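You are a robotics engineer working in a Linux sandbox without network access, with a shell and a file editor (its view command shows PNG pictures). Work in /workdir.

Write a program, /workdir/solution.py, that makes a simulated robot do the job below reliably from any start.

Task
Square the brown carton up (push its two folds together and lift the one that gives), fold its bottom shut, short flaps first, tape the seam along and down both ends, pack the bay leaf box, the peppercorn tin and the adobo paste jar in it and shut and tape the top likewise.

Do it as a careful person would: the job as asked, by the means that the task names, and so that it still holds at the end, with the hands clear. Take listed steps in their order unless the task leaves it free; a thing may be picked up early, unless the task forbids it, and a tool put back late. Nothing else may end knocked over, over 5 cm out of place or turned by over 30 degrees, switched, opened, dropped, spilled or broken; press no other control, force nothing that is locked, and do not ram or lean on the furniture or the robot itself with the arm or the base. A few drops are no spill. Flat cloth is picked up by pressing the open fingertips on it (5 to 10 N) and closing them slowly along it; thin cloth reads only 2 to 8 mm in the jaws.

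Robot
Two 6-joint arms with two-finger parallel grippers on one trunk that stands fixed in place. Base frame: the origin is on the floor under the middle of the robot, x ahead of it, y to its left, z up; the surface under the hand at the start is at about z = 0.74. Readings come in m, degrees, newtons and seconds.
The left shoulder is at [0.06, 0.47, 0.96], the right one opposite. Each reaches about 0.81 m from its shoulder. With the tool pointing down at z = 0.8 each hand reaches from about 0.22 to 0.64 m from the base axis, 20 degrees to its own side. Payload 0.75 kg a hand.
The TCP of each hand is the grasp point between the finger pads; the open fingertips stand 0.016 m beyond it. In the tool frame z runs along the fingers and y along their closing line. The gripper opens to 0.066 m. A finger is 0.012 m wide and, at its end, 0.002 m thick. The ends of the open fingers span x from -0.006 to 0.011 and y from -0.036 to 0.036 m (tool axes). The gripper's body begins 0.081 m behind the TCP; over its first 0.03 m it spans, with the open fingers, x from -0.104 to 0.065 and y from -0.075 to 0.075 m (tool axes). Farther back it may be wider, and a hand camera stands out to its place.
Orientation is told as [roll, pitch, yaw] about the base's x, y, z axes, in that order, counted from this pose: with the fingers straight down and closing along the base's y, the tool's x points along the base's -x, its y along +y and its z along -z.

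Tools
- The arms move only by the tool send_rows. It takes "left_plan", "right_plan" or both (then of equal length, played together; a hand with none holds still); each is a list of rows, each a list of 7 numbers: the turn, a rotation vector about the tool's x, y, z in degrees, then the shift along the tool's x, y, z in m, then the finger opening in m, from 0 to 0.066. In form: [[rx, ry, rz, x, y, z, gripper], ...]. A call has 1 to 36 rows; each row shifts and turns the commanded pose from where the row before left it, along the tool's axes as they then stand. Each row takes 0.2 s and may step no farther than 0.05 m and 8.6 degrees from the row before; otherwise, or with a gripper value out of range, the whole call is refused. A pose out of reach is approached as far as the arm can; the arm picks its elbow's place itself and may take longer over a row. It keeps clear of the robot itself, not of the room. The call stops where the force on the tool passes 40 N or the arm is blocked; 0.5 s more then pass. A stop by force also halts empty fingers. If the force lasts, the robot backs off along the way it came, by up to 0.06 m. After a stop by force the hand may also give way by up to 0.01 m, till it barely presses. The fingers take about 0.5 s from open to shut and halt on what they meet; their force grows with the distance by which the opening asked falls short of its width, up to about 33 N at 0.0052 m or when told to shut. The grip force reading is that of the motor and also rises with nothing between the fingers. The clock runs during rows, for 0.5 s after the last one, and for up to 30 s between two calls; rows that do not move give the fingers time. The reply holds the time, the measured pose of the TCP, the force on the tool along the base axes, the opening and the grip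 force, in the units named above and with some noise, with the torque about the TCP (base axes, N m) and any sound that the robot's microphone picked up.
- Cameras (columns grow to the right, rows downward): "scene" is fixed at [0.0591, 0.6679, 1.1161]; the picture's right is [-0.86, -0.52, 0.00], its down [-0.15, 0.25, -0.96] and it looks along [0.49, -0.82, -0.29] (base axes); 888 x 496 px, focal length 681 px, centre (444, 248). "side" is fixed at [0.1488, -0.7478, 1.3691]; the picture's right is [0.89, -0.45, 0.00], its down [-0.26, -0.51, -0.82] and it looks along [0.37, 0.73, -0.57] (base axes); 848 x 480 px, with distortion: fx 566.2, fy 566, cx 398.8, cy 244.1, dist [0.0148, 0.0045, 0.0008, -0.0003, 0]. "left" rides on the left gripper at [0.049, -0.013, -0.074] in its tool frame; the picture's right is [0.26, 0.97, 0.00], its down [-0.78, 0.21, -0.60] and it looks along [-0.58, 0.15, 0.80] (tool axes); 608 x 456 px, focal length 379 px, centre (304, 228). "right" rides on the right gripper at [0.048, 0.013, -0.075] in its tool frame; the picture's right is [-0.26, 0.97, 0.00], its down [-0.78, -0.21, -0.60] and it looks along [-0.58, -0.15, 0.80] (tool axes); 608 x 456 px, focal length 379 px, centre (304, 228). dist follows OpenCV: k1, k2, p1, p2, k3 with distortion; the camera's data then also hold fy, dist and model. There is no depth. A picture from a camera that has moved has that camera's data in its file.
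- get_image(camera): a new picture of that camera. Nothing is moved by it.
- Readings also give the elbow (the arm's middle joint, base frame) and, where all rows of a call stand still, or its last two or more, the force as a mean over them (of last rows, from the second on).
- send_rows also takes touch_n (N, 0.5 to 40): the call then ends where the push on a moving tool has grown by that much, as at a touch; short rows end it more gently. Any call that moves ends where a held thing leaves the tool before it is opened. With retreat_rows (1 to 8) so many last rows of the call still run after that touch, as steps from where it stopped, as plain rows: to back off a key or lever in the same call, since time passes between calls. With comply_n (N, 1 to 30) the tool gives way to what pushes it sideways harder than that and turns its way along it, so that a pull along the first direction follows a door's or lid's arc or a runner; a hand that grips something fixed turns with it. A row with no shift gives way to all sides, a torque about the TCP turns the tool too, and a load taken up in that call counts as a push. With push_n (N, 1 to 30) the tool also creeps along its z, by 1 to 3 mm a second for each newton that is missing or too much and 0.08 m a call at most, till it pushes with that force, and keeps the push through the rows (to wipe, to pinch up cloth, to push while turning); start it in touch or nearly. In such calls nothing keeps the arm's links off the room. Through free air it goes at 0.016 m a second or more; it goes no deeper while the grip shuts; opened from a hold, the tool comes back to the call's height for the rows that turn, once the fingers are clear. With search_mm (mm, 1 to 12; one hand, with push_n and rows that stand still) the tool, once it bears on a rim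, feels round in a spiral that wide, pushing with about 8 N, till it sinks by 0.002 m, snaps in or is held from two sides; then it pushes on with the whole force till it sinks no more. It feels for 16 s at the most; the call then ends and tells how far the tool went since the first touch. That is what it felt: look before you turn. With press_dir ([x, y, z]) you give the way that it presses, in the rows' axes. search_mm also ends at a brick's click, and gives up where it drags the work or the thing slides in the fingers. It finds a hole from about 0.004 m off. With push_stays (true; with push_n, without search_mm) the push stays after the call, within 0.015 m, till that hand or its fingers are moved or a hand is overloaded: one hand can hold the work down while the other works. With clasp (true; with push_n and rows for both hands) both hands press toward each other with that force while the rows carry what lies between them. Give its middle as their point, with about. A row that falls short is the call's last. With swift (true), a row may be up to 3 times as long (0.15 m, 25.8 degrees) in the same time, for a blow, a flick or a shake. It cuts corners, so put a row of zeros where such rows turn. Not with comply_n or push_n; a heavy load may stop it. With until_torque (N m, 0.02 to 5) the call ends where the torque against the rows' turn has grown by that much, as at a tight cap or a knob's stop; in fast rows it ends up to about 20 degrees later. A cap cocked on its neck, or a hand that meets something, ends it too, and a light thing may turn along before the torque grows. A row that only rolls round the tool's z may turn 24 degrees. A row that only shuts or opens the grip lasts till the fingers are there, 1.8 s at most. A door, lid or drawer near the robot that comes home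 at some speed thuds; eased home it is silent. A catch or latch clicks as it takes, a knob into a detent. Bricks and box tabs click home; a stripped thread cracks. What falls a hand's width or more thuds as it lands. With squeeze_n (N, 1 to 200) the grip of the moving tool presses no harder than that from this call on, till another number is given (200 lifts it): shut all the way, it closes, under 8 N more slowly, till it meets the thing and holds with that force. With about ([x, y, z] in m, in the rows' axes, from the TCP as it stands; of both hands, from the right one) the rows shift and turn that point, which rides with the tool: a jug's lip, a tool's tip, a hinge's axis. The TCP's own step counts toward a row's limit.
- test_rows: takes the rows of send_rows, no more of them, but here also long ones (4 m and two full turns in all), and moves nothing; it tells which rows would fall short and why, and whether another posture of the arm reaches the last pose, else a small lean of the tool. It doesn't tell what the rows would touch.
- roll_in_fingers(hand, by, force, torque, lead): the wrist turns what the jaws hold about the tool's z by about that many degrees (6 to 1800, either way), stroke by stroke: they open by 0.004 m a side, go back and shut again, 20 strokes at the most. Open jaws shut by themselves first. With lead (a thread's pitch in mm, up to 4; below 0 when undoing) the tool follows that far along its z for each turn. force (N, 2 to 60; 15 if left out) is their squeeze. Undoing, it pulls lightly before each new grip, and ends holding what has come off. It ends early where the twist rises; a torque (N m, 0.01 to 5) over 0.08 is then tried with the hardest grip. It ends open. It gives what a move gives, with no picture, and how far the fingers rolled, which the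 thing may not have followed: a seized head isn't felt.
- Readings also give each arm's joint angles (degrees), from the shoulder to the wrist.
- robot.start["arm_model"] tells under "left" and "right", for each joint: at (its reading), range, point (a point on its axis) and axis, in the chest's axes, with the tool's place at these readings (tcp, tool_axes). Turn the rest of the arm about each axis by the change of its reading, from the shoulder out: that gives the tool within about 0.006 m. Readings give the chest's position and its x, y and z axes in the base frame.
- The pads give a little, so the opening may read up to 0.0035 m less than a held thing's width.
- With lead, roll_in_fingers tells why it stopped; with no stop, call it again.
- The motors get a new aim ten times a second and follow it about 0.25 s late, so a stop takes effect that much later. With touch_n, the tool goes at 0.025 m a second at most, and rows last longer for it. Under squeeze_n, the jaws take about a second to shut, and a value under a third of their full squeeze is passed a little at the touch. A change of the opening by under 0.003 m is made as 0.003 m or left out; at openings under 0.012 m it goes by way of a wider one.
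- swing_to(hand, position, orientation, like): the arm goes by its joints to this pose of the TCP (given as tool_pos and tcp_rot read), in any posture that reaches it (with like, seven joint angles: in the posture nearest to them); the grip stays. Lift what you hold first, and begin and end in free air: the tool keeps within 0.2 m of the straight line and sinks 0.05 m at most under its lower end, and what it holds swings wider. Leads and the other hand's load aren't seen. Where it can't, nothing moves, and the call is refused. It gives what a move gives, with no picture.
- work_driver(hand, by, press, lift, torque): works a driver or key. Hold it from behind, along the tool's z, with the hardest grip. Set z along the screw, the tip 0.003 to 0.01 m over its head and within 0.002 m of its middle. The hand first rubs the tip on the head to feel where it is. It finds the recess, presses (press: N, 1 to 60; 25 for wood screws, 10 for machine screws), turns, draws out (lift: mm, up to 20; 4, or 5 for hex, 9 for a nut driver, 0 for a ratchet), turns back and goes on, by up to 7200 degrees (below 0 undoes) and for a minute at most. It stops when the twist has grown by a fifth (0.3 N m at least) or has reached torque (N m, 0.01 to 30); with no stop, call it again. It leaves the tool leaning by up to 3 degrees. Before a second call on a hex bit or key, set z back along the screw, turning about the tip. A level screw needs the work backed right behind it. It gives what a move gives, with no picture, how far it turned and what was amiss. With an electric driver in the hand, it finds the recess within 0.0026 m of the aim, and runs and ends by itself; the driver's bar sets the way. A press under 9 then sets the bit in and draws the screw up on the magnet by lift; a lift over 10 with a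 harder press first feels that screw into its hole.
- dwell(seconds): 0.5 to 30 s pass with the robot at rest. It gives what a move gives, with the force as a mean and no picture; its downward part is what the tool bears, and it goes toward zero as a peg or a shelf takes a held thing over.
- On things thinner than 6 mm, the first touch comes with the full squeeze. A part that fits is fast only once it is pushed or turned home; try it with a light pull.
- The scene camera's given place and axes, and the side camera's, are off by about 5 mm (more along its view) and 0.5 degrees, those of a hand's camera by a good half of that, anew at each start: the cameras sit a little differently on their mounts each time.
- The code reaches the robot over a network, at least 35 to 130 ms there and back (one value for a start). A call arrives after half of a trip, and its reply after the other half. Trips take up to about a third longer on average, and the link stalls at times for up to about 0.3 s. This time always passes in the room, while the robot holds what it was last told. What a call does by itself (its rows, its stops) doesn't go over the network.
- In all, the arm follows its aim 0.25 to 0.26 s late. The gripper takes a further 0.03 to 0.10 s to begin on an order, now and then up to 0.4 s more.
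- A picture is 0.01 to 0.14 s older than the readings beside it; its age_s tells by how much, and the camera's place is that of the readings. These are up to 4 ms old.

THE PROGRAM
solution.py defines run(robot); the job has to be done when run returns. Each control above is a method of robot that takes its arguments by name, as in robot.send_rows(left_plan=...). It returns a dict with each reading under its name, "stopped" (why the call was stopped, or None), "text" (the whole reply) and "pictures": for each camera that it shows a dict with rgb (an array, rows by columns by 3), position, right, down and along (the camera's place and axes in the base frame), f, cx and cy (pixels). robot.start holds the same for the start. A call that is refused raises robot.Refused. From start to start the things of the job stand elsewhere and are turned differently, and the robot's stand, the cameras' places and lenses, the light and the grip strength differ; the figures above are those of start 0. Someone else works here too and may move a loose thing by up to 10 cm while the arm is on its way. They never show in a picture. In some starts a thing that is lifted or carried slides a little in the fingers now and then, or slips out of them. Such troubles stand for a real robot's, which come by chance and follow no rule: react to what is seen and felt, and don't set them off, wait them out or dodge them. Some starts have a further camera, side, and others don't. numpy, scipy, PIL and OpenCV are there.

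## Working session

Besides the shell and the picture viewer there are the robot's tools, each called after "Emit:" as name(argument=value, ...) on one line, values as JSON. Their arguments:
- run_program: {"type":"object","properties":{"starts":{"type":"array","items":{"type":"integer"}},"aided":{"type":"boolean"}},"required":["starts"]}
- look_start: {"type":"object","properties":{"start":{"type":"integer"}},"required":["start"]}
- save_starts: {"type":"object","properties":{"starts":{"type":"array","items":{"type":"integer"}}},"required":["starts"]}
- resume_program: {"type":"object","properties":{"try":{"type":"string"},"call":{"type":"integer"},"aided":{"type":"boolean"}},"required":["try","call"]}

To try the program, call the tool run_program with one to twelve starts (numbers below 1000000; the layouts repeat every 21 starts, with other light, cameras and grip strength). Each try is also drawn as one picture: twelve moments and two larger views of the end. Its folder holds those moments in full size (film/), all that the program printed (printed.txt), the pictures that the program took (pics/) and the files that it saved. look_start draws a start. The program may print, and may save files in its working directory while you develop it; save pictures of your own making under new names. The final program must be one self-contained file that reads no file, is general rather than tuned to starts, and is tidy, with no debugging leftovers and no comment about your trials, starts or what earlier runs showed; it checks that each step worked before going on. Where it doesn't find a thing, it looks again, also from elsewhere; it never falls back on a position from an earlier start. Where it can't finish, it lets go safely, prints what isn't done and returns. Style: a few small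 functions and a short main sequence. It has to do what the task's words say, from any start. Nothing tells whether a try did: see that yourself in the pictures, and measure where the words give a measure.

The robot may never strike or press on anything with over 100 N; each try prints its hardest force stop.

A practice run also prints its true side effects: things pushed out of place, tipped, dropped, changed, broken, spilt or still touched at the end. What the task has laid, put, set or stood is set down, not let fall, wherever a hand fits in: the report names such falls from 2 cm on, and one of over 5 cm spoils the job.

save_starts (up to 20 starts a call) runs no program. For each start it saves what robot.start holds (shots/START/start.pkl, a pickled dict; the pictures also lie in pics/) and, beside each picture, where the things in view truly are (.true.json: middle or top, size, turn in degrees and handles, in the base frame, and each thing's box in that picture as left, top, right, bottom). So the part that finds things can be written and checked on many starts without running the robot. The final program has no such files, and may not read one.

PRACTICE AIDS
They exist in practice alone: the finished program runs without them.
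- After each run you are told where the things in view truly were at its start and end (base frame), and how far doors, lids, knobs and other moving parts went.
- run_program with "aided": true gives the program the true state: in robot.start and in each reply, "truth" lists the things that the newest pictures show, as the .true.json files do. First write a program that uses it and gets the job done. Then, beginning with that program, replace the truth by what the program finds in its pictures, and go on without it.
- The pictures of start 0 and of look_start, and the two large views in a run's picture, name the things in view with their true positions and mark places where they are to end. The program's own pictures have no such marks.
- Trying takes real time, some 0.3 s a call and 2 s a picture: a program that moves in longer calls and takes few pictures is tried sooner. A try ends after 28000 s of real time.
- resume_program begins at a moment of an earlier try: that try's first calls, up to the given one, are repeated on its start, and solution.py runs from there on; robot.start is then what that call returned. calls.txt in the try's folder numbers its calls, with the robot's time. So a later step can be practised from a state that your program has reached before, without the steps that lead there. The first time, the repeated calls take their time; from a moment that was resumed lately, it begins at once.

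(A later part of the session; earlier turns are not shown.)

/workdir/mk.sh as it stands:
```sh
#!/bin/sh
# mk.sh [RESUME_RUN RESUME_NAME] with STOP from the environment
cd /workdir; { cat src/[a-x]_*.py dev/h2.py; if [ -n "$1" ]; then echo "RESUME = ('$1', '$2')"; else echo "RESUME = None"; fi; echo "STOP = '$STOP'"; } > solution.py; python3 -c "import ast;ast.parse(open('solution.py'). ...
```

```bash
cd /workdir; cat src/d_survey.py src/d_things.py src/e_carton.py
```

```text
PARKED = {'left': V(0.33, 0.42, 1.08), 'right': V(0.33, -0.56, 1.08)}
CALIBRATION_VIEWS = {
    'right': [((0.40, -0.06, 1.05), 160), ((0.24, -0.19, 1.07), 40), ((0.26, -0.03, 1.05), -70),
              ((0.30, -0.54, 1.03), -40), ((0.34, -0.52, 1.02), -140)],
    'left': [((0.22, 0.06, 1.08), 50), ((0.45, 0.07, 1.02), 60), ((0.27, 0.02, 1.04), -70),
             ((0.36, -0.07, 1.05), 180), ((0.48, 0.22, 1.03), -100)]}


def send(rig, arm, pose):
    rig.travel(*[pose if other is arm else None for other in rig.arms])


def park(rig, arm):
    send(rig, arm, (PARKED[arm.side], DOWN, OPEN))


def view_from(rig, arm, eye, spot, roll=0):
    send(rig, arm, looking(arm.side, V(*eye), spot, roll))
    return rig.look(arm)


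def calibrate(rig):
    """Finds the flat carton, and from several views of it the errors of both arms. Returns its site and the views."""
    park(rig, rig.left)
    for y in (-0.24, -0.05, -0.42, -0.24):
        rough = spot_flat(view_from(rig, rig.right, (0.3, y, 1.17), V(0.42, y, TABLE), 90))
        if not rough:
            continue
        views = []
        for arm in (rig.right, rig.left):
            own = [view_from(rig, arm, eye, rough.at(0.07, 0), roll) for eye, roll in CALIBRATION_VIEWS[arm.side]]
            arm.grey = np.median([view.commonest((-0.12, -0.05), (0.2, 0.3)) for view in own], axis=0)
            views += own
            park(rig, arm)
        sightings = [(view, found) for view in views if (found := locate_camera(view))]
        errors, flat, misfits = adjust(sightings, rough)
        say('    misfits', misfits.round(1), errors)
        if (misfits < 10).sum() >= 7:
            for arm in rig.arms:
                arm.errors = errors[arm.side]
            return flat, views
    raise Trouble('the flat carton was not found')


# ---------------------------------------------------------------- finding things

END, SIDE_WALL = 0.1135, 0.0785                  # from the carton's middle to the outside of its walls
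MIDDLE = {'lying': 0.0785, 'inverted': 0.126, 'upright': 0.054}    # height of its middle over the table
RIM = 0.051                                      # from its middle to the creases of the flaps

# Hues from and to and least strength, against the table's tint; the pixels of print that are bridged.
Colour = namedtuple('Colour', 'low high least bridge', defaults=[0])
CARD, TAPE = Colour(35, 85, 0.17), Colour(45, 85, 0.62)

# bodies: the parts that have the colour; hull: half length, half width, rounding and height; period: of its yaw
Kind = namedtuple('Kind', 'name colour bodies hull period')
BAY = Kind('bay leaf box', Colour(115, 165, 0.07, 6), [block((-0.045, 0.045), (-0.025, 0.025), [0.04])],
           (0.045, 0.025, 0, 0.04), 180)
TIN = Kind('peppercorn tin', Colour(-8, 22, 0.5), [drum(0, 0, 0.022, [0.044])], (0, 0, 0.0265, 0.045), 0)
JAR = Kind('adobo paste jar', Colour(64, 92, 0.5), [drum(0, 0, 0.025, (0.036, 0.044))], (0, 0, 0.0265, 0.045), 0)
TRAY = Kind('tray', Colour(-25, 22, 0.16), [block((-0.085, 0.085), (-0.13, 0.13), (0, 0.013))], (0.07, 0.115, 0.015, 0.014), 180)
GUN = Kind('tape gun', Colour(-8, 76, 0.55), [drum(0.036, 0.01, 0.054, (0.005, 0.053)),
                                         block((-0.153, -0.026), (-0.028, -0.007), (0.014, 0.044))],
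           (0.124, 0.033, 0.03, 0.06), 360)
FLAT = Kind('flat carton', CARD, [block((-0.184, 0.184), (-0.125, 0.125), (0.001, 0.01))], (0.185, 0.127, 0, 0.013), 180)
BOX = Kind('carton', CARD, None, (END, SIDE_WALL, 0.005, 0.185), 180)


def refit(views, kind, rough):
    """The site near a rough one at which a thing's outline is seen, or None."""
    site = lambda x: Site(V(x[0], x[1], TABLE), x[2])
    x, share, _ = fit_outline(views, kind.colour, lambda x: [site(x).points(body) for body in kind.bodies],
                              (*rough.place[:2], rough.yaw), (0.02, 0.02, 15 * (kind.period > 0)))
    told(kind, site(x), f'share {share:.2f} views {len(views)}')
    return site(x) if share > 0.35 else None


def find(views, kind, middle, size):
    """The rough site of a thing within a square round a middle, or None."""
    height = TABLE + np.vstack(kind.bodies)[:, 2].max()
    plans, grids = zip(*[view.from_above(view.marks(kind.colour), height, middle, size, 0.004) for view in views])
    plan = sum(plans) / np.maximum(1, sum(np.abs(plan) for plan in plans))
    score, rough = best_match(plan, grids[0], kind.bodies, range(-180, kind.period - 179, 10), 0.012)
    say('      found', kind.name, '%.2f' % score) if score < 0.45 else None
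    return rough if score > 0.2 else None


def look_for(rig, arm, kind, near):
    """Finds a thing from two sides above its last site; failing that, from higher up and from round about."""
    views = []
    for du, dv, height in ((0, 0, 0), (0, 0, 0), (0, 0, 0.1), (0, 0.12, 0.1), (0, -0.12, 0.1), (-0.12, 0, 0.1), (0.12, 0, 0.1)):
        spot = near.place + V(du, dv, 0.03)
        away = bearing(spot - SHOULDER[arm.side])
        eye = spot + Z * (0.29 + height + min(kind.hull[0], 0.08)) - 0.08 * heading(away + 55 * (-1) ** len(views))
        views.append(view_from(rig, arm, eye, spot, away))
        rough = len(views) > 1 and find(views[-2:], kind, spot, 0.16 + kind.hull[0])
        if rough and (site := refit(views[-2:], kind, rough)):
            return site
    raise Trouble(f'the {kind.name} was not found')


def hover_over(rig, arm, kind, site, pose):
    """Brings the hand to a pose over a thing, and sees from there that the thing is still where it was."""
    rig.one(arm, arm.line(pose))
    seen = refit([rig.look(arm)], kind, site)
    if not seen or not seen.near(site, 0.015, 10):
        raise Trouble(f'the {kind.name} has moved')
    return seen


# Angles of the left, right, near and far flap.
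STANDING, SHORT_IN, NEAR_IN, AJAR, SHUT = (0, 0, 0, 0), (66, 66, 0, 0), (87, 87, 45, 0), (87, 87, 50, 50), (90, 90, 90, 90)


class Carton(namedtuple('Carton', 'site lie flaps open_below skew')):
    """The carton as it is, or may be: flaps are the upper ones, and skew is 90 when it is flat."""

    @property
    def rim(self):
        return self.site.moved(z=MIDDLE[self.lie] + RIM)

    def but(self, **changes):
        return self._replace(**changes)

    def bodies(self):
        """The corners of the walls and of each flap that stands out from them."""
        bodies = [block((-END, END), (-SIDE_WALL, SIDE_WALL), (-RIM - 0.001, RIM + 0.001))]
        for azimuth, angle in zip((0, 180, 90, -90), self.flaps):
            half, reach, sunk = (0.108, 0.0765, 0) if azimuth % 180 else (0.073, 0.1115, 0.003)
            for side, fold in [(1, angle)] + [(-1, 0)] * self.open_below:
                flap = block((-0.002, 0.0015), (-half, half), (0, FLAP)) @ ry(math.radians(fold)).T
                bodies.append(Site(NONE, azimuth).points(flap + V(-reach, 0, RIM - sunk)) * V(1, 1, side))
        if self.lie == 'lying':
            rise = V(sind(self.skew), 0, cosd(self.skew))
            shape, middle = np.array([X, -rise, Y]), Z * BOARD + rise * WIDE / 2
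        else:
            shape, middle = np.array([X, heading(90 - self.skew), Z]), Z * MIDDLE[self.lie]
        return [self.site.points(body @ shape + middle) for body in bodies]


def carton_views(rig, arms, carton):
    """Pictures of the carton from above its left and its right end."""
    eyes = {rig.left: V(-0.09, 0.2, 0.36), rig.right: V(-0.05, -0.22, 0.36)}
    spot = carton.site.at(0, 0, MIDDLE[carton.lie] + 0.02)
    rig.travel(*[arm in arms and looking(arm.side, spot + eyes[arm], spot, bearing(-eyes[arm])) for arm in rig.arms])
    return [rig.look(arm) for arm in arms]


def fit_carton(views, guess):
    """How well the pictures bear a guess out (pixels, and share of the outline), and the guess with its site and skew refined."""
    at = lambda x: guess.but(site=Site(V(x[0], x[1], TABLE), x[2]), skew=x[3])
    loose = guess.open_below * (15 if guess.lie == 'lying' else 0.7)
    x, share, pixels = fit_outline(views, CARD, lambda x: at(x).but(flaps=x[4:]).bodies(),
                                   (*guess.site.place[:2], guess.site.yaw, guess.skew, *guess.flaps),
                                   (0.05, 0.05, 20, loose, 8, 8, 8, 8))
    FITS.append(f'{guess.lie[:3]}/{guess.site.yaw:.0f}/{x[3]:.1f}/{"/".join("%.0f" % a for a in x[4:])} {share:.2f} {pixels / 1000:.1f}k')
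    return pixels, share, at(x)


def tape_gaps(views, rim):
    """How much of the right half of the seam, and of the end wall below it, shows no tape."""
    seam = [(u, 0, 0.003) for u in np.arange(-0.004, 0.106, 0.004)]
    wall = [(END, 0, -z) for z in np.arange(0.008, 0.04, 0.004)]
    view = views[-1]
    taped = view.marks(TAPE)
    across = lambda line: np.array([sample(taped, view.pixels(rim.points(np.array(line) + Y * v))) for v in (-0.009, 0.009)])
    return [0.004 * (across(line).min(0) < 0).sum() for line in (seam, wall)]


def bare_depth(view, middle):
    """How far ahead the table is bare behind a point, short of anything coloured that stands there."""
    plan, grid = view.from_above(view.marks(Colour(-180, 180, 0.13)), TABLE, middle, 0.2, 0.004)
    strip = plan[:, np.abs(grid[0, :, 1] - middle[1]) < 0.085]
    taken = ((strip >= 0).mean(1) > 0.15) & (grid[:, 0, 0] > middle[0])
    return grid[taken, 0, 0].min(initial=middle[0] + 0.2) - 0.045
# ---------------------------------------------------------------- moving and squaring the carton

def slide(rig, start, end, u, height, force):
    """Presses both fingertips on the carton and slides it over the table from one site to another."""
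    arm = rig.right
    way = np.linalg.norm(end.place - start.place) + 0.1 * math.radians(abs(end.yaw - start.yaw))
    sites = [start.toward(end, t) for t in np.linspace(0, 1, 4 + int(way / 0.008))]
    points = np.array([site.at(u, 0, height) for site in sites])
    drags = np.gradient(points, axis=0)
    drags *= 0.22 * force / (np.linalg.norm(drags, axis=1, keepdims=True) + 1e-4)
    path = [with_tip(point, pointing(site.yaw + 180, 0), OPEN, drag - Z * force)
            for point, site, drag in zip(points, sites, drags)]
    rig.travel(None, raised(path[0], 0.07))
    rig.move(right=arm.line(raised(path[0], 0.015)))
    rig.settle(arm)
    rig.move(right=arm.line(raised(path[0], 0), (*path[0][:3], -Z * force), step=0.005))
    show('pressed')
    rig.move(right=path)
    p, R, grip, push = path[-1]
    if np.linalg.norm(arm.miss()[:2]) > 0.004:
        rig.go(None, (p + arm.miss() * V(1, 1, 0), R, grip, push))
    show('slid')
    rig.move(right=arm.line((None, None, None, -Z * force), raised(path[-1], 0), raised(path[-1], 0.06), step=0.015))


def at_left_fold(flat, gap=0, height=-0.001, tilt=32, push=NONE):
    axes = frame(flat.u * sind(tilt) - Z * cosd(tilt), -flat.u)
    return with_tip(flat.at(-0.12 - gap, 0, height), axes, 0, push, V(0.007, 0, 0.016))


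def at_right_fold(flat, angle, push=NONE, gap=0, lift=0):
    """The outer finger on the right fold, when the walls have risen by an angle."""
    tilt, depth = np.interp(angle, (30, 75), (25, 16)), np.interp(angle, (12, 45), (-0.0035, 0.004))
    fold = flat.at(0.112 + WIDE * cosd(angle) + gap, 0, 0.005 + WIDE * sind(angle) + lift)
    axes = frame(-flat.u * sind(tilt) - Z * cosd(tilt), -flat.v)
    return with_tip(fold, axes, OPEN, push, V(0.0025, -OPEN / 2, 0.016 - depth))


def squeezing(flat, angle):
    """Both hands pushing the two folds together along the line between them."""
    force = np.interp(angle, (10, 20, 45, 90), (18, 12, 6, 4))
    push = force * unit(flat.axes @ V(LONG + WIDE * cosd(angle), 0, WIDE * sind(angle)))
    return (at_left_fold(flat, tilt=np.interp(angle, (30, 75), (32, 38)), push=flat.u * (push @ flat.u) - Z),
            at_right_fold(flat, angle, -push, lift=np.interp(angle, (15, 60), (0, -0.003))))


def square(rig, flat, first, last):
    """Raises the walls of the lying carton from one angle to another, past square, from which it springs back."""
    left, right = rig.left, rig.right
    rig.travel(at_left_fold(flat, 0.01, 0.09), at_right_fold(flat, first, gap=0.012, lift=0.09))
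    rig.go(at_left_fold(flat, 0.008, 0.012), at_right_fold(flat, first, gap=0.012, lift=0.02), 0.02)
    rig.settle(left, right)
    rig.go(at_left_fold(flat, 0.008, push=-Z), at_right_fold(flat, first, gap=0.012), 0.005)
    flat = flat.moved(u=-0.008)
    rig.go(None, at_right_fold(flat, first), 0.005)
    rig.go(*squeezing(flat, first))
    show('in')
    for angles in (range(2, 31, 2), range(33, 85, 3)):
        if angles[-1] > first:
            rig.move(*zip(*[squeezing(flat, angle) for angle in angles if angle > first]))
            show('arc')
            if max(np.linalg.norm(arm.miss()) for arm in rig.arms) > 0.022:
                raise Trouble('the walls did not rise with the fingers')
    pressing = lambda angle: at_right_fold(flat, angle, lift=-0.004, push=(
        -Z * np.interp(angle, (85, 95, 105, 120), (10, 7, 4, 2.5)) - flat.u * np.interp(angle, (85, 105), (2, 0))))
    rig.go(None, pressing(84))
    show('press')
    rig.move(left=left.line(at_left_fold(flat, 0.02, 0.008, 38), at_left_fold(flat, 0.07, 0.07, 38),
                            at_left_fold(flat, 0.15, 0.16, 38)))
    rig.move(right=[pressing(angle) for angle in np.linspace(87, last, 18)])
    rig.wait(6)
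    show('over')
    rig.move(right=[at_right_fold(flat, angle, lift=0.002) for angle in np.linspace(last - 3, 90, 16)])
    rig.move(right=right.line(at_right_fold(flat, 90, gap=0.004, lift=0.01),
                              at_right_fold(flat, 90, gap=0.02, lift=0.07), step=0.012))
    show('free')


def clasping(site, height, angle, offset, roll, gap=0, force=0):
    """Both hands on the end walls of a carton that is turned by an angle about its length."""
    axes = site.axes @ turn(X, angle)
    middle = site.at(0, 0, height) + axes @ offset
    left = frame(site.u * cosd(21) - Z * sind(21), -site.v)
    right = axes @ turn(X, roll) @ frame(-X * cosd(10) - Z * sind(10), -Z)
    return (with_tip(middle - site.u * (END + gap), left, 0, site.u * force, V(0.002, 0, 0.0165)),
            with_tip(middle + site.u * (END + gap), right, 0.054, -site.u * force, V(0.004, 0, 0.0165)))


# How the carton lies before and after, its turn about its length, where it is clasped, the right hand's roll.
Tumble = namedtuple('Tumble', 'before after angle offset roll')
UPEND = Tumble('lying', 'inverted', -90, V(0, -0.02, 0.03), -24)
LAY_BACK = Tumble('inverted', 'lying', 90, V(0, 0.03, 0.018), -114)
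STAND_UP = Tumble('lying', 'upright', 90, V(0, 0.03, 0.03), -114)


def tumbling(site, how, done, gap=0, force=0):
    """The clasp before or after a tumble."""
    return clasping(site, MIDDLE[how.after if done else how.before], how.angle * done, how.offset, how.roll, gap, force)


def tumble(rig, start, end, how):
    """Clasps the carton by its end walls, lifts it, gives it a quarter turn and sets it down."""
    rig.travel(*[raised(pose, 0.1) for pose in tumbling(start, how, False, 0.06)], (EASY_WRIST, V(0, 0, 1.5, 1.5, 1.5, 0)))
    rig.go(*tumbling(start, how, False, 0.02))
    rig.settle(*rig.arms)
    show('beside')
    rig.go(*tumbling(start, how, False), 0.007)
    rig.go(*tumbling(start, how, False, 0, 10))
    show('clasp')
    path = [(start, height, 0) for height in np.linspace(MIDDLE[how.before], 0.17, 10)[1:]]
    path += [(start.toward(end, t), 0.17, how.angle * t) for t in np.linspace(0, 1, 19)[1:]]
    rig.move(*zip(*[clasping(*stage, how.offset, how.roll, 0, 10) for stage in path]))
    show('turned')
    rig.go(*tumbling(end, how, True, 0, 10), 0.007)
    show('down')
    rig.go(*tumbling(end, how, True))
    rig.go(*tumbling(end, how, True, 0.02), 0.007)
    rig.go(*[raised(pose, 0.1) for pose in tumbling(end, how, True, 0.06)])
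    show('free')


def steering(site, wall, gap=0, force=0):
    """Two fingertips on opposite walls, the left one on the wall that faces so many degrees from the carton's yaw."""
    line, veer = heading(site.yaw + wall), 0.3 * (site.yaw + wall - 95)
    reach = gap + (SIDE_WALL if wall % 180 else END)
    return [with_tip(site.place + line * side * reach, axes, 0, -line * side * force)
            for side, axes in ((1, pointing(veer - 72, 72)), (-1, pointing(veer + 100, 62)))]


def steer(rig, start, end):
    """Holds the carton between two fingertips and moves it over the table, by a quarter turn at most."""
    wall = 90 * round((95 - (start.yaw + end.yaw) / 2) / 90)
    rig.travel(*[raised(pose, 0.13) for pose in steering(start, wall, 0.03)])
    rig.go(*steering(start, wall, 0.015), 0.02)
    rig.settle(*rig.arms)
    rig.go(*steering(start, wall), 0.006)
    rig.go(*steering(start, wall, 0, 8))
    show('clasp')
    count = 2 + int(max(abs(end.yaw - start.yaw) / 3.5, np.linalg.norm(end.place - start.place) / 0.007))
    rig.move(*zip(*[steering(start.toward(end, t), wall, 0, 8) for t in np.linspace(0, 1, count)]))
    show('turned')
    rig.go(*steering(end, wall))
    rig.go(*steering(end, wall, 0.02), 0.007)
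    rig.go(*[raised(pose, 0.14) for pose in steering(end, wall, 0.035)])
```

```bash
cd /workdir; cat src/f_flaps.py src/g_tape.py src/i_pack.py
```

```text
# ---------------------------------------------------------------- folding the flaps

def on_flap(rim, inward, angle, radius, along=0):
    """A point on the outer face of the flap that folds toward inward, and the way a push folds it."""
    is_short = abs(inward @ rim.u) > 0.5
    hinge = rim.at(0, along, -0.0037) - inward * 0.111 if is_short else rim.at(along, 0) - inward * 0.076
    normal = inward * cosd(angle) - Z * sind(angle)
    return hinge + (inward * sind(angle) + Z * cosd(angle)) * radius - normal * 0.002, normal


def crease_force(angle):
    """The push near its edge that a new long flap takes; a short one takes two thirds of it."""
    return np.interp(angle, (0, 15, 25, 36, 52), (0, 8, 8, 6.5, 5))


def pad_on(point, inward, across, push=NONE, lean=0, gap=0.03):
    """Fingers down, with the end of the outer pad on a flap."""
    axes = frame(-inward * sind(lean) - Z * cosd(lean), across)
    return with_tip(point + (inward * cosd(lean) - Z * sind(lean)) * gap / 2, axes, gap, push)


def left_on_short(rim, angle, share=1):
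    point, normal = on_flap(rim, rim.u, angle, np.interp(angle, (20, 80), (0.058, 0.05)))
    return with_tip(point, pointing(rim.yaw, 66), 0, normal * 0.62 * crease_force(angle) * share)


def right_on_short(rim, inward, angle, share=1):
    point, normal = on_flap(rim, inward, angle, np.interp(angle, (30, 90), (0.062, 0.05)), 0.01)
    return pad_on(point, inward, -rim.v, normal * 0.62 * crease_force(angle) * share)


def fold_short_flaps(rig, rim):
    """Folds both at once, so that the light carton stays put, then bends each past level."""
    left, right = rig.left, rig.right
    both = lambda angle: (left_on_short(rim, angle), right_on_short(rim, -rim.u, angle))
    rig.travel(*[raised(pose, 0.06) for pose in both(-18)])
    rig.go(*both(-18))
    rig.settle(left, right)
    show('ready')
    for angles in (np.arange(-12, 31, 3), np.arange(33, 81, 3)):
        rig.move(*zip(*[both(angle) for angle in angles]))
        show('short')
    rig.move(left=left.line(raised(left_on_short(rim.moved(u=-0.1), 0), 0.05),
                            after=[left_on_short(rim, angle, 0) for angle in range(72, 0, -8)]))
    show('left off')
    for inward, first in ((-rim.u, 81), (rim.u, 24)):
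        if first < 80:
            start = right_on_short(rim, inward, first, 0)
            rig.move(right=right.line(raised(start, 0.04), start, step=0.02))
        rig.move(right=[right_on_short(rim, inward, angle, np.interp(angle, (40, 80), (0, 1.2)))
                        for angle in range(first, 116, 4)])
        rig.wait(6)
        show('deep')
        back = [right_on_short(rim, inward, angle, 0) for angle in range(105, 40, -8)]
        rig.move(right=right.line(raised(back[-1], 0.06), after=back))
        show('back')


def wedging(rim, depth, grip, down=0, back=0):
    axes = frame(-Z * cosd(7) - rim.v * sind(7), -rim.v)
    return with_tip(rim.at(0, 0.028, -depth), axes, grip, -Z * down - rim.v * back)


def left_on_near(rim, angle, strength=0):
    point, normal = on_flap(rim, rim.v, angle, np.interp(angle, (20, 65), (0.061, 0.052)), -0.008)
    axes = pointing(rim.yaw + 56, np.interp(angle, (0, 40, 70), (68, 62, 58)))
    return with_tip(point, axes, 0, normal * crease_force(angle) * strength)


def fold_near_flap(rig, rim):
    """The right hand's fingers, wedged between the short flaps, hold them down till the near flap traps them."""
    left, right = rig.left, rig.right
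    rig.travel(raised(left_on_near(rim, -30), 0.1), wedging(rim, -0.12, 0.048))
    rig.move(left=left.line(left_on_near(rim, -20)),
             right=right.line(wedging(rim, -0.035, 0.048), wedging(rim, -0.012, 0.048)))
    rig.settle(left, right)
    grip = OPEN
    rig.go(None, wedging(rim, -0.012, grip))
    show('open')
    for depth in np.arange(-0.008, 0.029, 0.004):
        if right.opening < grip - 0.007:
            grip = right.opening + 0.004
        rig.go(None, wedging(rim, depth, grip, np.interp(depth, (-0.008, -0.004, 0.004, 0.012, 0.028), (4, 8, 11, 10, 5))))
        show('wedge')
    rig.go(left_on_near(rim, 0), None, 0.007)
    rig.follow(lambda angle, strength: (left_on_near(rim, angle, strength),
                                        wedging(rim, depth, grip, 5, 0.9 * strength * crease_force(angle) * cosd(angle))),
               (7, 14, 21, 28, 36, 45, 54, 63, 72), 1.25)
    rig.wait(2)
    rig.move([left_on_near(rim, angle) for angle in range(65, -11, -6)], [wedging(rim, depth, grip, 5)])
    rig.move(left.line(raised(left_on_near(rim, -30), 0.08), step=0.012),
             right.line(wedging(rim, 0.022, 0.03), wedging(rim, -0.11, 0.03), step=0.012))
    show('out')


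def bracing(rim, gap=0, force=0):
    return with_tip(rim.at(-0.012, -0.0775 - gap, -0.012), pointing(rim.yaw + 56, 68), 0, rim.v * force)


def right_on_far(rim, angle, strength=0, gap=0.03):
    point, normal = on_flap(rim, -rim.v, angle, np.interp(angle, (50, 90), (0.064, 0.052)), -0.005)
    push = normal * strength * crease_force(angle) - Z * np.interp(angle, (0, 15, 45, 80, 90), (0, 4, 1, 1, 3.5))
    return pad_on(point, -rim.v, -rim.u, push, np.interp(angle, (50, 80), (0, -12)), gap)


def holding(rim, angle=90, down=8):
    """The left hand's near finger on the near flap; when that is level, its far finger is on the far flap."""
    point, normal = on_flap(rim, rim.v, angle, np.interp(angle, (40, 90), (0.062, 0.047)), -0.085)
    axes = pointing(rim.yaw + 20, 48)
    push = normal * np.interp(angle, (30, 90), (0, 6)) - Z * down
    return with_tip(point, axes, OPEN, push, V(0.007, -OPEN / 2, 0.016))


def fold_long_flaps(rig, rim, first):
    """Folds the far flap on from an angle against the bracing left hand, which then shuts the near one and holds both."""
    left, right = rig.left, rig.right
    before = right_on_far(rim, first - 10)[:3]
    rig.travel(raised(bracing(rim, 0.04), 0.13), raised(right_on_far(rim, 10), 0.06))
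    rig.move(left=left.line(bracing(rim, 0.03), bracing(rim, 0.02)), right=right.line(raised(before, 0.04), before))
    rig.settle(left, right)
    rig.go(bracing(rim), right_on_far(rim, first), 0.007)
    rig.follow(lambda angle, strength: (bracing(rim, 0, strength * crease_force(angle) * cosd(angle)),
                                        right_on_far(rim, angle, strength)),
               [angle for angle in (7, 14, 22, 30, 40, 50, 60, 70, 80) if angle > first], 1)
    rig.move(left.line(bracing(rim), step=0.007), right.line(right_on_far(rim, 90, 0.9), right_on_far(rim, 90, 0.9, 0), step=0.005))
    away = bracing(rim, 0.03)
    rig.move(left=left.line(away, (away[0] + V(0, 0.12, 0.12),)))
    ready = holding(rim, 25, 0)
    rig.travel((ready[0] + V(0, 0.06, 0.08), ready[1], OPEN), None)
    rig.move(left=left.line(raised(ready, 0.03), ready))
    rig.settle(left)
    show('left ready')
    rig.move(left=[holding(rim, angle, 0) for angle in range(27, 91, 3)])
    rig.go(holding(rim), None)
    show('held')
    rig.move(right=right.line(raised(right.pose, 0), raised(right.pose, 0.1), step=0.012))
    show('out')


# ---------------------------------------------------------------- taping

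HANDLE = V(-0.048, -0.017, 0.029)                # where the gun is gripped, in its frame
HELD = frame(X * sind(41) - Z * cosd(41), -X).T  # its axes in the tool's frame once it bears on the hand
ROLLER = HELD @ V(0.189, -0.0335, 0)             # its roller's middle then
GUN_LOAD = (0.48, V(-0.055, 0.015, 0.04))


def pivoting(gun, angle, grip=0):
    """The hand on the handle when the gun is raised by an angle about its nose, which rests on the table."""
    return gun.points(HANDLE + V(1 - cosd(angle), 0, sind(angle)) * 0.19), gun.axes @ DOWN, grip, NONE


def take_gun(rig, gun):
    """Grips the handle from above and lets the gun swing in the fingers till it bears on the hand."""
    arm = rig.right
    send(rig, arm, raised(pivoting(gun, 0, OPEN), 0.15))
    gun = hover_over(rig, arm, GUN, gun, raised(pivoting(gun, 0, OPEN), 0.11))
    grasp = pivoting(gun, 0, 0.05)
    rig.go(None, raised(grasp, 0.04))
    rig.settle(arm)
    rig.go(None, grasp, 0.012)
    rig.settle(arm)
    rig.move(right=[pivoting(gun, 0)] * 3, squeeze_n=200)
    show('shut', 1)
    if not 0.017 < arm.opening < 0.028:
        raise Trouble('the tape gun is not in the fingers')
    arm.load = (0.25, NONE)
    rig.move(right=[pivoting(gun, angle) for angle in range(4, 41, 4)])
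    arm.load = GUN_LOAD
    rig.go(None, raised(arm.pose, 0.07), 0.015)
    show('lifted', 1)
    rig.look(arm)


def lay_gun_down(rig, gun):
    arm = rig.right
    arm.lever = NONE
    rig.travel(None, raised(pivoting(gun, 44), 0.07))
    rig.go(None, raised(pivoting(gun, 44), 0.02), 0.02)
    rig.settle(arm)
    rig.go(None, pivoting(gun, 44), 0.007)
    arm.load = (0.25, NONE)
    rig.move(right=[pivoting(gun, angle) for angle in range(41, -1, -3)])
    arm.load = (0, NONE)
    rig.go(None, pivoting(gun, 0))
    show('laid', 1)
    rig.move(right=[pivoting(gun, 0, 0.05)] * 3)
    rig.go(None, raised(arm.pose, 0.14), 0.02)


def rolling(rim, u, z, push=NONE):
    """The hand's pose for the gun, nose down, with its roller over the seam's line."""
    return with_tip(rim.at(u, 0, z), frame(-rim.v, -Z * cosd(2) + rim.u * sind(2)) @ HELD.T, 0, push, ROLLER)


def tape_half(rig, rim):
    """Rolls tape up the right end wall and along the seam to past its middle."""
    arm = rig.right
    arm.lever = ROLLER
    at = lambda *where: rolling(rim, *where)
    roller = lambda: (arm.at[0] + arm.at[1] @ arm.lever - rim.place) @ rim.axes
    rig.travel(None, at(0.2, 0.04))
    show('nose down', 1)
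    rig.look(arm)
    rig.go(None, at(0.145, -0.034), 0.02)
    rig.settle(arm)
    rig.go(None, at(0.131, -0.034), 0.005)
    for u in (0.122, 0.117, 0.112):
        rig.go(None, at(u, -0.034, -9 * rim.u), 0.005)
        if 'rip' in rig.heard:
            break
    show(f'wall {u:.3f} {roller()}', 1)
    rig.go(None, at(u, -0.008, Z - 9 * rim.u), 0.004)
    show('up', 1)
    rig.go(None, at(0.138, -0.008), 0.006)
    rig.move(right=arm.line(at(0.136, 0.033), at(0.093, 0.033), step=0.02))
    rig.settle(arm)
    rig.move(right=arm.line(at(0.093, 0.021), at(0.093, 0.02, -6 * Z), step=0.005))
    show(f'top {roller()}', 1)
    rig.go(None, at(-0.02, 0.02, -rim.u - 6 * Z), 0.006)
    show('rolled', 1)
    rig.move(right=arm.line(at(-0.02, 0.036), at(0.02, 0.07), at(0.2, 0.07), step=0.015))
    show('off', 1)


def take_hold(rig, rim):
    arm = rig.left
    rig.travel(raised(holding(rim), 0.08), None)
    rig.go(raised(holding(rim), 0.015), None)
    rig.settle(arm)
    rig.go(holding(rim), None, 0.005)


def let_go(rig, rim):
    rig.move(left=rig.left.line(raised(holding(rim), 0), raised(holding(rim.moved(u=-0.06)), 0.08), step=0.015))




# ---------------------------------------------------------------- packing

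# The fingers tilt along the thing's azimuth and grip it off its middle by along; lean and veer help them to reach.
Grasp = namedtuple('Grasp', 'side azimuth tilt along lean veer', defaults=(0, 0))
PACKING_TILT = 27
LIFT = {'left': 0.08, 'right': 0.2}              # the right hand has to pass over the carton
SLOTS = {BAY.name: (-1, 1), TIN.name: (1, 1), JAR.name: (1, -1)}      # corners of the carton


def grasping(kind, item, grasp, grip=OPEN):
    way = heading(grasp.azimuth)
    axes = turn(way, grasp.lean) @ pointing(grasp.azimuth + grasp.veer, grasp.tilt)
    return item.at(0, 0, kind.hull[3] - 0.009) + way * grasp.along, axes, grip, NONE


def grasp_cost(room, kind, item, grasp):
    pose = grasping(kind, item, grasp)
    stages = pose, raised(pose, LIFT[grasp.side])
    if any(inverse(grasp.side, *stage[:2]) is None for stage in stages):
        return 1000.0
    return float(max(room.strain(grasp.side, stage, (kind, TRAY), 0.013) for stage in stages))


def packing_grasp(room, kind, item):
    """The cost of the best grasp with which the right hand can put a thing into the carton, and that grasp."""
    radial = bearing(item.place - SHOULDER['right'])
    azimuths = (item.yaw, item.yaw + 180) if kind.period else radial + np.arange(-60, 61, 15)
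    grasps = [Grasp('right', azimuth, PACKING_TILT + more, 0.02 * (kind is BAY)) for azimuth in azimuths for more in (0, 7, 14)]
    unease = lambda grasp: 1 - cosd(grasp.azimuth - radial) + over(grasp.tilt, PACKING_TILT, 7)
    return min((grasp_cost(room, kind, item, grasp) + unease(grasp), grasp) for grasp in grasps)


def fetching_grasp(room, kind, item):
    """Likewise for any grasp of either hand that will do to bring the thing nearer."""
    grasps = []
    for side, tilt, lean in itertools.product(SHOULDER, (5, 20, 30, 40, 48), (0, -7, 7, -14, 14, -20, 20)):
        if kind.period:
            ways = itertools.product((item.yaw, item.yaw + 180), (0, -0.025, 0.025), (0, -12, 12))
        else:
            ways = [(bearing(item.place - SHOULDER[side]) + turned, 0, 0) for turned in range(-90, 91, 15)]
        grasps += [Grasp(side, azimuth, tilt, along, lean, veer) for azimuth, along, veer in ways]
    unease = lambda grasp: np.sum((V(*grasp[2:]) / V(45, 0.03, 10, 10)) ** 2)
    return min((grasp_cost(room, kind, item, grasp) + unease(grasp) + 0.3 * (1 - cosd(grasp.azimuth - bearing(item.place - SHOULDER[grasp.side]))), grasp) for grasp in grasps)


def halfway(room, kind, grasp):
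    """The cost of the best free spot where the right hand can take a thing over, that spot, and the grasp that sets it down."""
    tray, best = room.site(TRAY), (np.inf, None, None)
    for x, y, yaw in itertools.product(np.arange(room.front + 0.04, room.back - 0.03, 0.015),
                                       np.arange(-0.01, 0.19, 0.015), (35, 55, 75, 95)):
        item = Site(V(x, y, TABLE), yaw)
        foot = item.points(rim_points(kind))
        on_tray = np.all(np.abs((foot - tray.place) @ tray.axes)[:, :2] < V(0.069, 0.114))
        cost = over(-room.gap(foot, (kind, TRAY) if on_tray else (kind,)), -0.018, 0.005) + ((y - 0.07) / 0.1) ** 2
        if cost < min(best[0], 8):
            cost += min(grasp_cost(room, kind, item, Grasp('right', yaw, PACKING_TILT + more, 0.02 * (kind is BAY))) + more / 7
                        for more in (0, 7))
            for azimuth in (yaw, yaw - 180) if kind.period else (yaw - 40, yaw - 130):
                way = Grasp(grasp.side, azimuth, grasp.tilt, grasp.along)
                best = min(best, (cost + grasp_cost(room, kind, item, way), item, way), key=lambda choice: choice[0])
    return best


def route(room, kind):
    """The cost of packing a thing, its first grasp, and the spot and grasp to set it down with if it needs a second."""
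    direct = *packing_grasp(room, kind, room.site(kind)), None
    if direct[0] < 3:
        return direct
    cost, grasp = fetching_grasp(room, kind, room.site(kind))
    further, *relay = halfway(room, kind, grasp)
    return direct if direct[0] < 3 + cost + further else (3 + cost + further, grasp, relay)


def check_held(arm, kind):
    if not 0.042 < arm.opening < 0.058:
        raise Trouble(f'the {kind.name} is not in the fingers')


def pick(rig, arm, kind, item, grasp):
    send(rig, arm, raised(grasping(kind, item, grasp), LIFT[arm.side]))
    item = hover_over(rig, arm, kind, item, raised(grasping(kind, item, grasp), 0.06))
    pose = grasping(kind, item, grasp)
    rig.one(arm, arm.line(raised(pose, 0.03)))
    rig.settle(arm)
    rig.one(arm, arm.line(pose, step=0.008))
    rig.settle(arm)
    rig.one(arm, [(*pose[:2], 0, NONE)] * 6, squeeze_n=9 if kind is BAY else 16)
    show('gripped', kind)
    check_held(arm, kind)
    rig.one(arm, arm.line(raised(arm.pose, 0.03), raised(arm.pose, LIFT[arm.side]), step=0.018))
    show('lifted', kind)
    check_held(arm, kind)
    rig.look(arm)


def put_down(rig, arm, kind, item, grasp):
    pose = grasping(kind, item, grasp, 0)
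    send(rig, arm, raised(pose, LIFT[arm.side]))
    rig.one(arm, arm.line(raised(pose, 0.02), step=0.02))
    rig.settle(arm)
    rig.one(arm, arm.line(raised(pose, -0.002), step=0.005))
    show('put', kind)
    check_held(arm, kind)
    rig.one(arm, arm.line(*[(None, None, OPEN)] * 4, raised((*pose[:2], OPEN), LIFT[arm.side]), step=0.015))
    show('let go', kind)


def put_in(rig, kind, box):
    """Lowers a thing between the open flaps, moves it over to its corner and lets go of it on the floor."""
    arm, (end, side) = rig.right, SLOTS[kind.name]
    axes = box.axes @ pointing(90 * side, PACKING_TILT)
    at = lambda u, v, z, lean=0: (box.at(end * u, side * v, kind.hull[3] - 0.005 + z), turn(box.v, -end * lean) @ axes)
    way_in = [at(0, 0.018, 0.155), at(0, 0.041, 0.135), at(0, 0.042, 0.06), at(0.04, 0.042, 0.025, 9)]
    rig.travel(None, (*at(0, 0.018, 0.2), 0))
    rig.settle(arm)
    rig.move(right=arm.line(*way_in, step=0.012))
    rig.settle(arm)
    show('in', kind)
    rig.move(right=arm.line(at(0.04, 0.042, 0.003, 9), step=0.005))
    show('floor', kind)
    check_held(arm, kind)
    rig.move(right=arm.line(*[(None, None, 0.062)] * 4, at(0.04, 0.042, 0.04, 9), *way_in[2::-1], at(0, 0.018, 0.21), step=0.012))
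    show('packed', kind)
```

```bash
cd /workdir; STOP= ./mk.sh; tail -3 solution.py
```

```text
    finally: pickle.dump(SPY.log, open('log.pkl', 'wb'))
RESUME = None
STOP = ''
```

Emit:
run_program(starts=[42,43,44,46,48,50,52,53,56,58,59,61], aided=true)

```text
start 42: the program ran to its end; ended at 379 s after 215 calls; force stops 1, the hardest at 40 N; side effects: parcel tray was pushed out of place; picture: runs/067_start42/film.png
truly, at the start (base frame, m): brown carton middle [0.483, -0.139, 0.742], turned -95.0 degrees; bay leaf box middle [0.592, 0.153, 0.762], turned -111.0 degrees; brown carton inside top [0.438, -0.135, 0.818], turned -95.0 degrees; peppercorn tin middle [0.519, 0.186, 0.764], turned -115.0 degrees; adobo paste jar middle [0.446, 0.219, 0.764], turned -115.0 degrees; brown carton left bottom flap middle [0.401, -0.097, 0.748], turned to 0.0 degrees (shut 90.0, open 0.0); brown carton front bottom flap middle [0.394, -0.132, 0.742], turned to 0.0 degrees (shut 90.0, open 0.0); brown carton left wall middle [0.486, -0.104, 0.748], turned to 2.0 degrees (shut 90.0, open 0.0); brown carton back bottom flap middle [0.381, -0.281, 0.751], turned to 0.0 degrees (shut 90.0, open 0.0); brown carton back wall middle [0.47, -0.288, 0.751], turned to 178.0 degrees (shut 90.0, open 0.0); brown carton left top flap middle [0.571, -0.111, 0.748], turned to 0.0 degrees (shut 90.0, open 0.0); brown carton front top flap middle [0.571, -0.147, 0.742], turned to 0.0 degrees (shut 90.0, open 0.0); pink tray middle [0.519, 0.186, 0.747], turned -115.0 degrees; brown carton back top flap middle [0.558, -0.296, 0.751], turned to 0.0 degrees (shut 90.0, open 0.0)
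truly, at the end (base frame, m): brown carton middle [0.522, 0.215, 0.765], turned -107.0 degrees; bay leaf box middle [0.649, 0.331, 0.762], turned -105.0 degrees; brown carton inside top [0.475, 0.213, 0.84], turned -107.0 degrees; peppercorn tin middle [0.568, 0.34, 0.764], turned -114.0 degrees; adobo paste jar middle [0.488, 0.359, 0.764], turned -114.0 degrees; brown carton left bottom flap middle [0.455, 0.285, 0.835], turned to 1.3 degrees (shut 90.0, open 0.0); brown carton back wall middle [0.486, 0.099, 0.857], turned to 131.9 degrees (shut 90.0, open 0.0); brown carton back bottom flap middle [0.401, 0.125, 0.857], turned to 0.1 degrees (shut 90.0, open 0.0); brown carton left wall middle [0.536, 0.261, 0.835], turned to 48.1 degrees (shut 90.0, open 0.0); brown carton back top flap middle [0.57, 0.072, 0.857], turned to 0.1 degrees (shut 90.0, open 0.0); brown carton left top flap middle [0.617, 0.235, 0.834], turned to 1.5 degrees (shut 90.0, open 0.0); brown carton right wall middle [0.471, 0.053, 0.786], turned to 48.1 degrees (shut 90.0, open 0.0); brown carton right bottom flap middle [0.39, 0.078, 0.786], turned to -0.0 degrees (shut 90.0, open 0.0); brown carton right top flap middle [0.552, 0.028, 0.786], turned to -0.0 degrees (shut 90.0, open 0.0); brown carton front bottom flap middle [0.437, 0.241, 0.765], turned to 0.7 degrees (shut 90.0, open 0.0)
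truly, parts that move: brown carton left bottom flap turns from 90 (shut) to 0 (open) degrees: 0 at the start, 0 to 2.2 on the way, 1.3 at the end; brown carton front bottom flap turns from 90 (shut) to 0 (open) degrees: 0 at the start, 0 to 0.8 on the way, 0.7 at the end; brown carton left wall turns from 90 (shut) to 0 (open) degrees: 2 at the start, 2 to 135 on the way, 48.1 at the end; brown carton back bottom flap turns from 90 (shut) to 0 (open) degrees: 0 at the start, 0 to 0.1 on the way, 0.1 at the end; brown carton back wall turns from 90 (shut) to 0 (open) degrees: 178 at the start, 45 to 178 on the way, 131.9 at the end; brown carton left top flap turns from 90 (shut) to 0 (open) degrees: 0 at the start, 0 to 1.6 on the way, 1.5 at the end; brown carton front top flap turns from 90 (shut) to 0 (open) degrees: 0 at the start, 0 to 1.2 on the way, 0.5 at the end; brown carton back top flap turns from 90 (shut) to 0 (open) degrees: 0 at the start, 0 to 0.1 on the way, 0.1 at the end

start 43: the program ran to its end; ended at 291 s after 159 calls; force stops 1, the hardest at 40 N; side effects: parcel tray was pushed out of place; parcel back is still touched; picture: runs/067_start43/film.png
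truly, at the start (base frame, m): brown carton middle [0.482, -0.207, 0.742], turned -95.0 degrees; bay leaf box middle [0.541, 0.039, 0.762], turned -163.0 degrees; brown carton inside top [0.438, -0.203, 0.818], turned -95.0 degrees; peppercorn tin middle [0.523, 0.117, 0.764], turned -167.0 degrees; adobo paste jar middle [0.506, 0.196, 0.764], turned -167.0 degrees; brown carton left bottom flap middle [0.401, -0.164, 0.748], turned to 0.0 degrees (shut 90.0, open 0.0); brown carton front bottom flap middle [0.394, -0.199, 0.742], turned to 0.0 degrees (shut 90.0, open 0.0); brown carton back bottom flap middle [0.38, -0.348, 0.751], turned to 0.0 degrees (shut 90.0, open 0.0); brown carton left wall middle [0.485, -0.172, 0.748], turned to 2.0 degrees (shut 90.0, open 0.0); brown carton right bottom flap middle [0.381, -0.383, 0.744], turned to -0.0 degrees (shut 90.0, open 0.0); brown carton back wall middle [0.469, -0.356, 0.751], turned to 178.0 degrees (shut 90.0, open 0.0); brown carton right wall middle [0.465, -0.391, 0.744], turned to 2.0 degrees (shut 90.0, open 0.0); brown carton left top flap middle [0.57, -0.179, 0.748], turned to 0.0 degrees (shut 90.0, open 0.0); brown carton front top flap middle [0.571, -0.215, 0.742], turned to 0.0 degrees (shut 90.0, open 0.0); pink tray middle [0.523, 0.117, 0.747], turned -167.0 degrees; brown carton back top flap middle [0.557, -0.364, 0.751], turned to 0.0 degrees (shut 90.0, open 0.0)
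truly, at the end (base frame, m): brown carton middle [0.438, -0.102, 0.742], turned -99.0 degrees; bay leaf box middle [0.598, 0.132, 0.762], turned -149.0 degrees; brown carton inside top [0.394, -0.095, 0.818], turned -99.0 degrees; peppercorn tin middle [0.562, 0.204, 0.764], turned -153.0 degrees; adobo paste jar middle [0.527, 0.275, 0.764], turned -153.0 degrees; brown carton back wall middle [0.415, -0.25, 0.751], turned to 178.0 degrees (shut 90.0, open 0.0); brown carton right wall middle [0.409, -0.285, 0.744], turned to 2.0 degrees (shut 90.0, open 0.0); brown carton back bottom flap middle [0.327, -0.236, 0.751], turned to 0.4 degrees (shut 90.0, open 0.0); brown carton left wall middle [0.444, -0.067, 0.748], turned to 2.0 degrees (shut 90.0, open 0.0); brown carton front bottom flap middle [0.351, -0.088, 0.742], turned to 0.0 degrees (shut 90.0, open 0.0); brown carton back top flap middle [0.502, -0.264, 0.751], turned to 0.4 degrees (shut 90.0, open 0.0); brown carton front top flap middle [0.526, -0.116, 0.742], turned to 0.0 degrees (shut 90.0, open 0.0); brown carton right bottom flap middle [0.325, -0.271, 0.744], turned to 0.0 degrees (shut 90.0, open 0.0); brown carton left bottom flap middle [0.36, -0.054, 0.748], turned to 0.3 degrees (shut 90.0, open 0.0); brown carton right top flap middle [0.493, -0.298, 0.744], turned to -0.0 degrees (shut 90.0, open 0.0); brown carton left top flap middle [0.528, -0.081, 0.748], turned to 0.3 degrees (shut 90.0, open 0.0)
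truly, parts that move: brown carton left bottom flap turns from 90 (shut) to 0 (open) degrees: 0 at the start, 0 to 0.4 on the way, 0.3 at the end; brown carton front bottom flap turns from 90 (shut) to 0 (open) degrees: 0 at the start, -0.1 to 0.1 on the way, 0 at the end; brown carton back bottom flap turns from 90 (shut) to 0 (open) degrees: 0 at the start, 0 to 0.8 on the way, 0.4 at the end; brown carton left wall turns from 90 (shut) to 0 (open) degrees: 2 at the start, 2 to 2.2 on the way, 2 at the end; brown carton right bottom flap turns from 90 (shut) to 0 (open) degrees: -0 at the start, -0.5 to 0.1 on the way, 0 at the end; brown carton back wall turns from 90 (shut) to 0 (open) degrees: 178 at the start, 177.9 to 178 on the way, 178 at the end; brown carton right wall turns from 90 (shut) to 0 (open) degrees: 2 at the start, 2 to 2.2 on the way, 2 at the end; brown carton left top flap turns from 90 (shut) to 0 (open) degrees: 0 at the start, 0 to 0.4 on the way, 0.3 at the end

start 44: the program ran to its end; ended at 689 s after 396 calls; force stops 0; side effects: none; picture: runs/067_start44/film.png
truly, at the start (base frame, m): brown carton middle [0.492, -0.137, 0.742], turned -90.0 degrees; bay leaf box middle [0.56, 0.325, 0.762], turned -39.0 degrees; brown carton inside top [0.447, -0.137, 0.818], turned -90.0 degrees; peppercorn tin middle [0.505, 0.267, 0.764], turned -43.0 degrees; adobo paste jar middle [0.45, 0.209, 0.764], turned -43.0 degrees; brown carton left bottom flap middle [0.407, -0.102, 0.748], turned to 0.0 degrees (shut 90.0, open 0.0); brown carton front bottom flap middle [0.403, -0.137, 0.742], turned to 0.0 degrees (shut 90.0, open 0.0); brown carton left wall middle [0.492, -0.102, 0.748], turned to 2.0 degrees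 (shut 90.0, open 0.0); brown carton back bottom flap middle [0.403, -0.287, 0.751], turned to 0.0 degrees (shut 90.0, open 0.0); brown carton left top flap middle [0.577, -0.102, 0.748], turned to 0.0 degrees (shut 90.0, open 0.0); brown carton back wall middle [0.492, -0.287, 0.751], turned to 178.0 degrees (shut 90.0, open 0.0); brown carton right bottom flap middle [0.407, -0.322, 0.744], turned to -0.0 degrees (shut 90.0, open 0.0); brown carton front top flap middle [0.581, -0.137, 0.742], turned to 0.0 degrees (shut 90.0, open 0.0); pink tray middle [0.505, 0.267, 0.747], turned -43.0 degrees; brown carton right wall middle [0.491, -0.322, 0.744], turned to 2.0 degrees (shut 90.0, open 0.0); brown carton back top flap middle [0.58, -0.287, 0.751], turned to 0.0 degrees (shut 90.0, open 0.0)
truly, at the end (base frame, m): brown carton middle [0.336, -0.198, 0.866], turned -60.0 degrees; bay leaf box middle [0.56, 0.325, 0.762], turned -39.0 degrees; brown carton inside top [0.403, -0.159, 0.911], turned -60.0 degrees; peppercorn tin middle [0.505, 0.267, 0.764], turned -43.0 degrees; adobo paste jar middle [0.45, 0.209, 0.764], turned -43.0 degrees; brown carton right bottom flap middle [0.468, -0.287, 0.951], turned to 0.1 degrees (shut 90.0, open 0.0); brown carton left bottom flap middle [0.357, -0.093, 0.951], turned to 0.2 degrees (shut 90.0, open 0.0); brown carton front bottom flap middle [0.336, -0.198, 0.955], turned to 0.1 degrees (shut 90.0, open 0.0); brown carton back bottom flap middle [0.489, -0.182, 0.955], turned to -0.2 degrees (shut 90.0, open 0.0); brown carton right wall middle [0.468, -0.287, 0.866], turned to 65.1 degrees (shut 90.0, open 0.0); brown carton left wall middle [0.357, -0.093, 0.866], turned to 65.1 degrees (shut 90.0, open 0.0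); brown carton back wall middle [0.489, -0.182, 0.866], turned to 114.9 degrees (shut 90.0, open 0.0); brown carton right top flap middle [0.468, -0.287, 0.782], turned to 0.2 degrees (shut 90.0, open 0.0); brown carton left top flap middle [0.357, -0.093, 0.782], turned to 0.1 degrees (shut 90.0, open 0.0); brown carton front top flap middle [0.336, -0.198, 0.778], turned to -0.5 degrees (shut 90.0, open 0.0); brown carton back top flap middle [0.488, -0.182, 0.778], turned to 0.8 degrees (shut 90.0, open 0.0)
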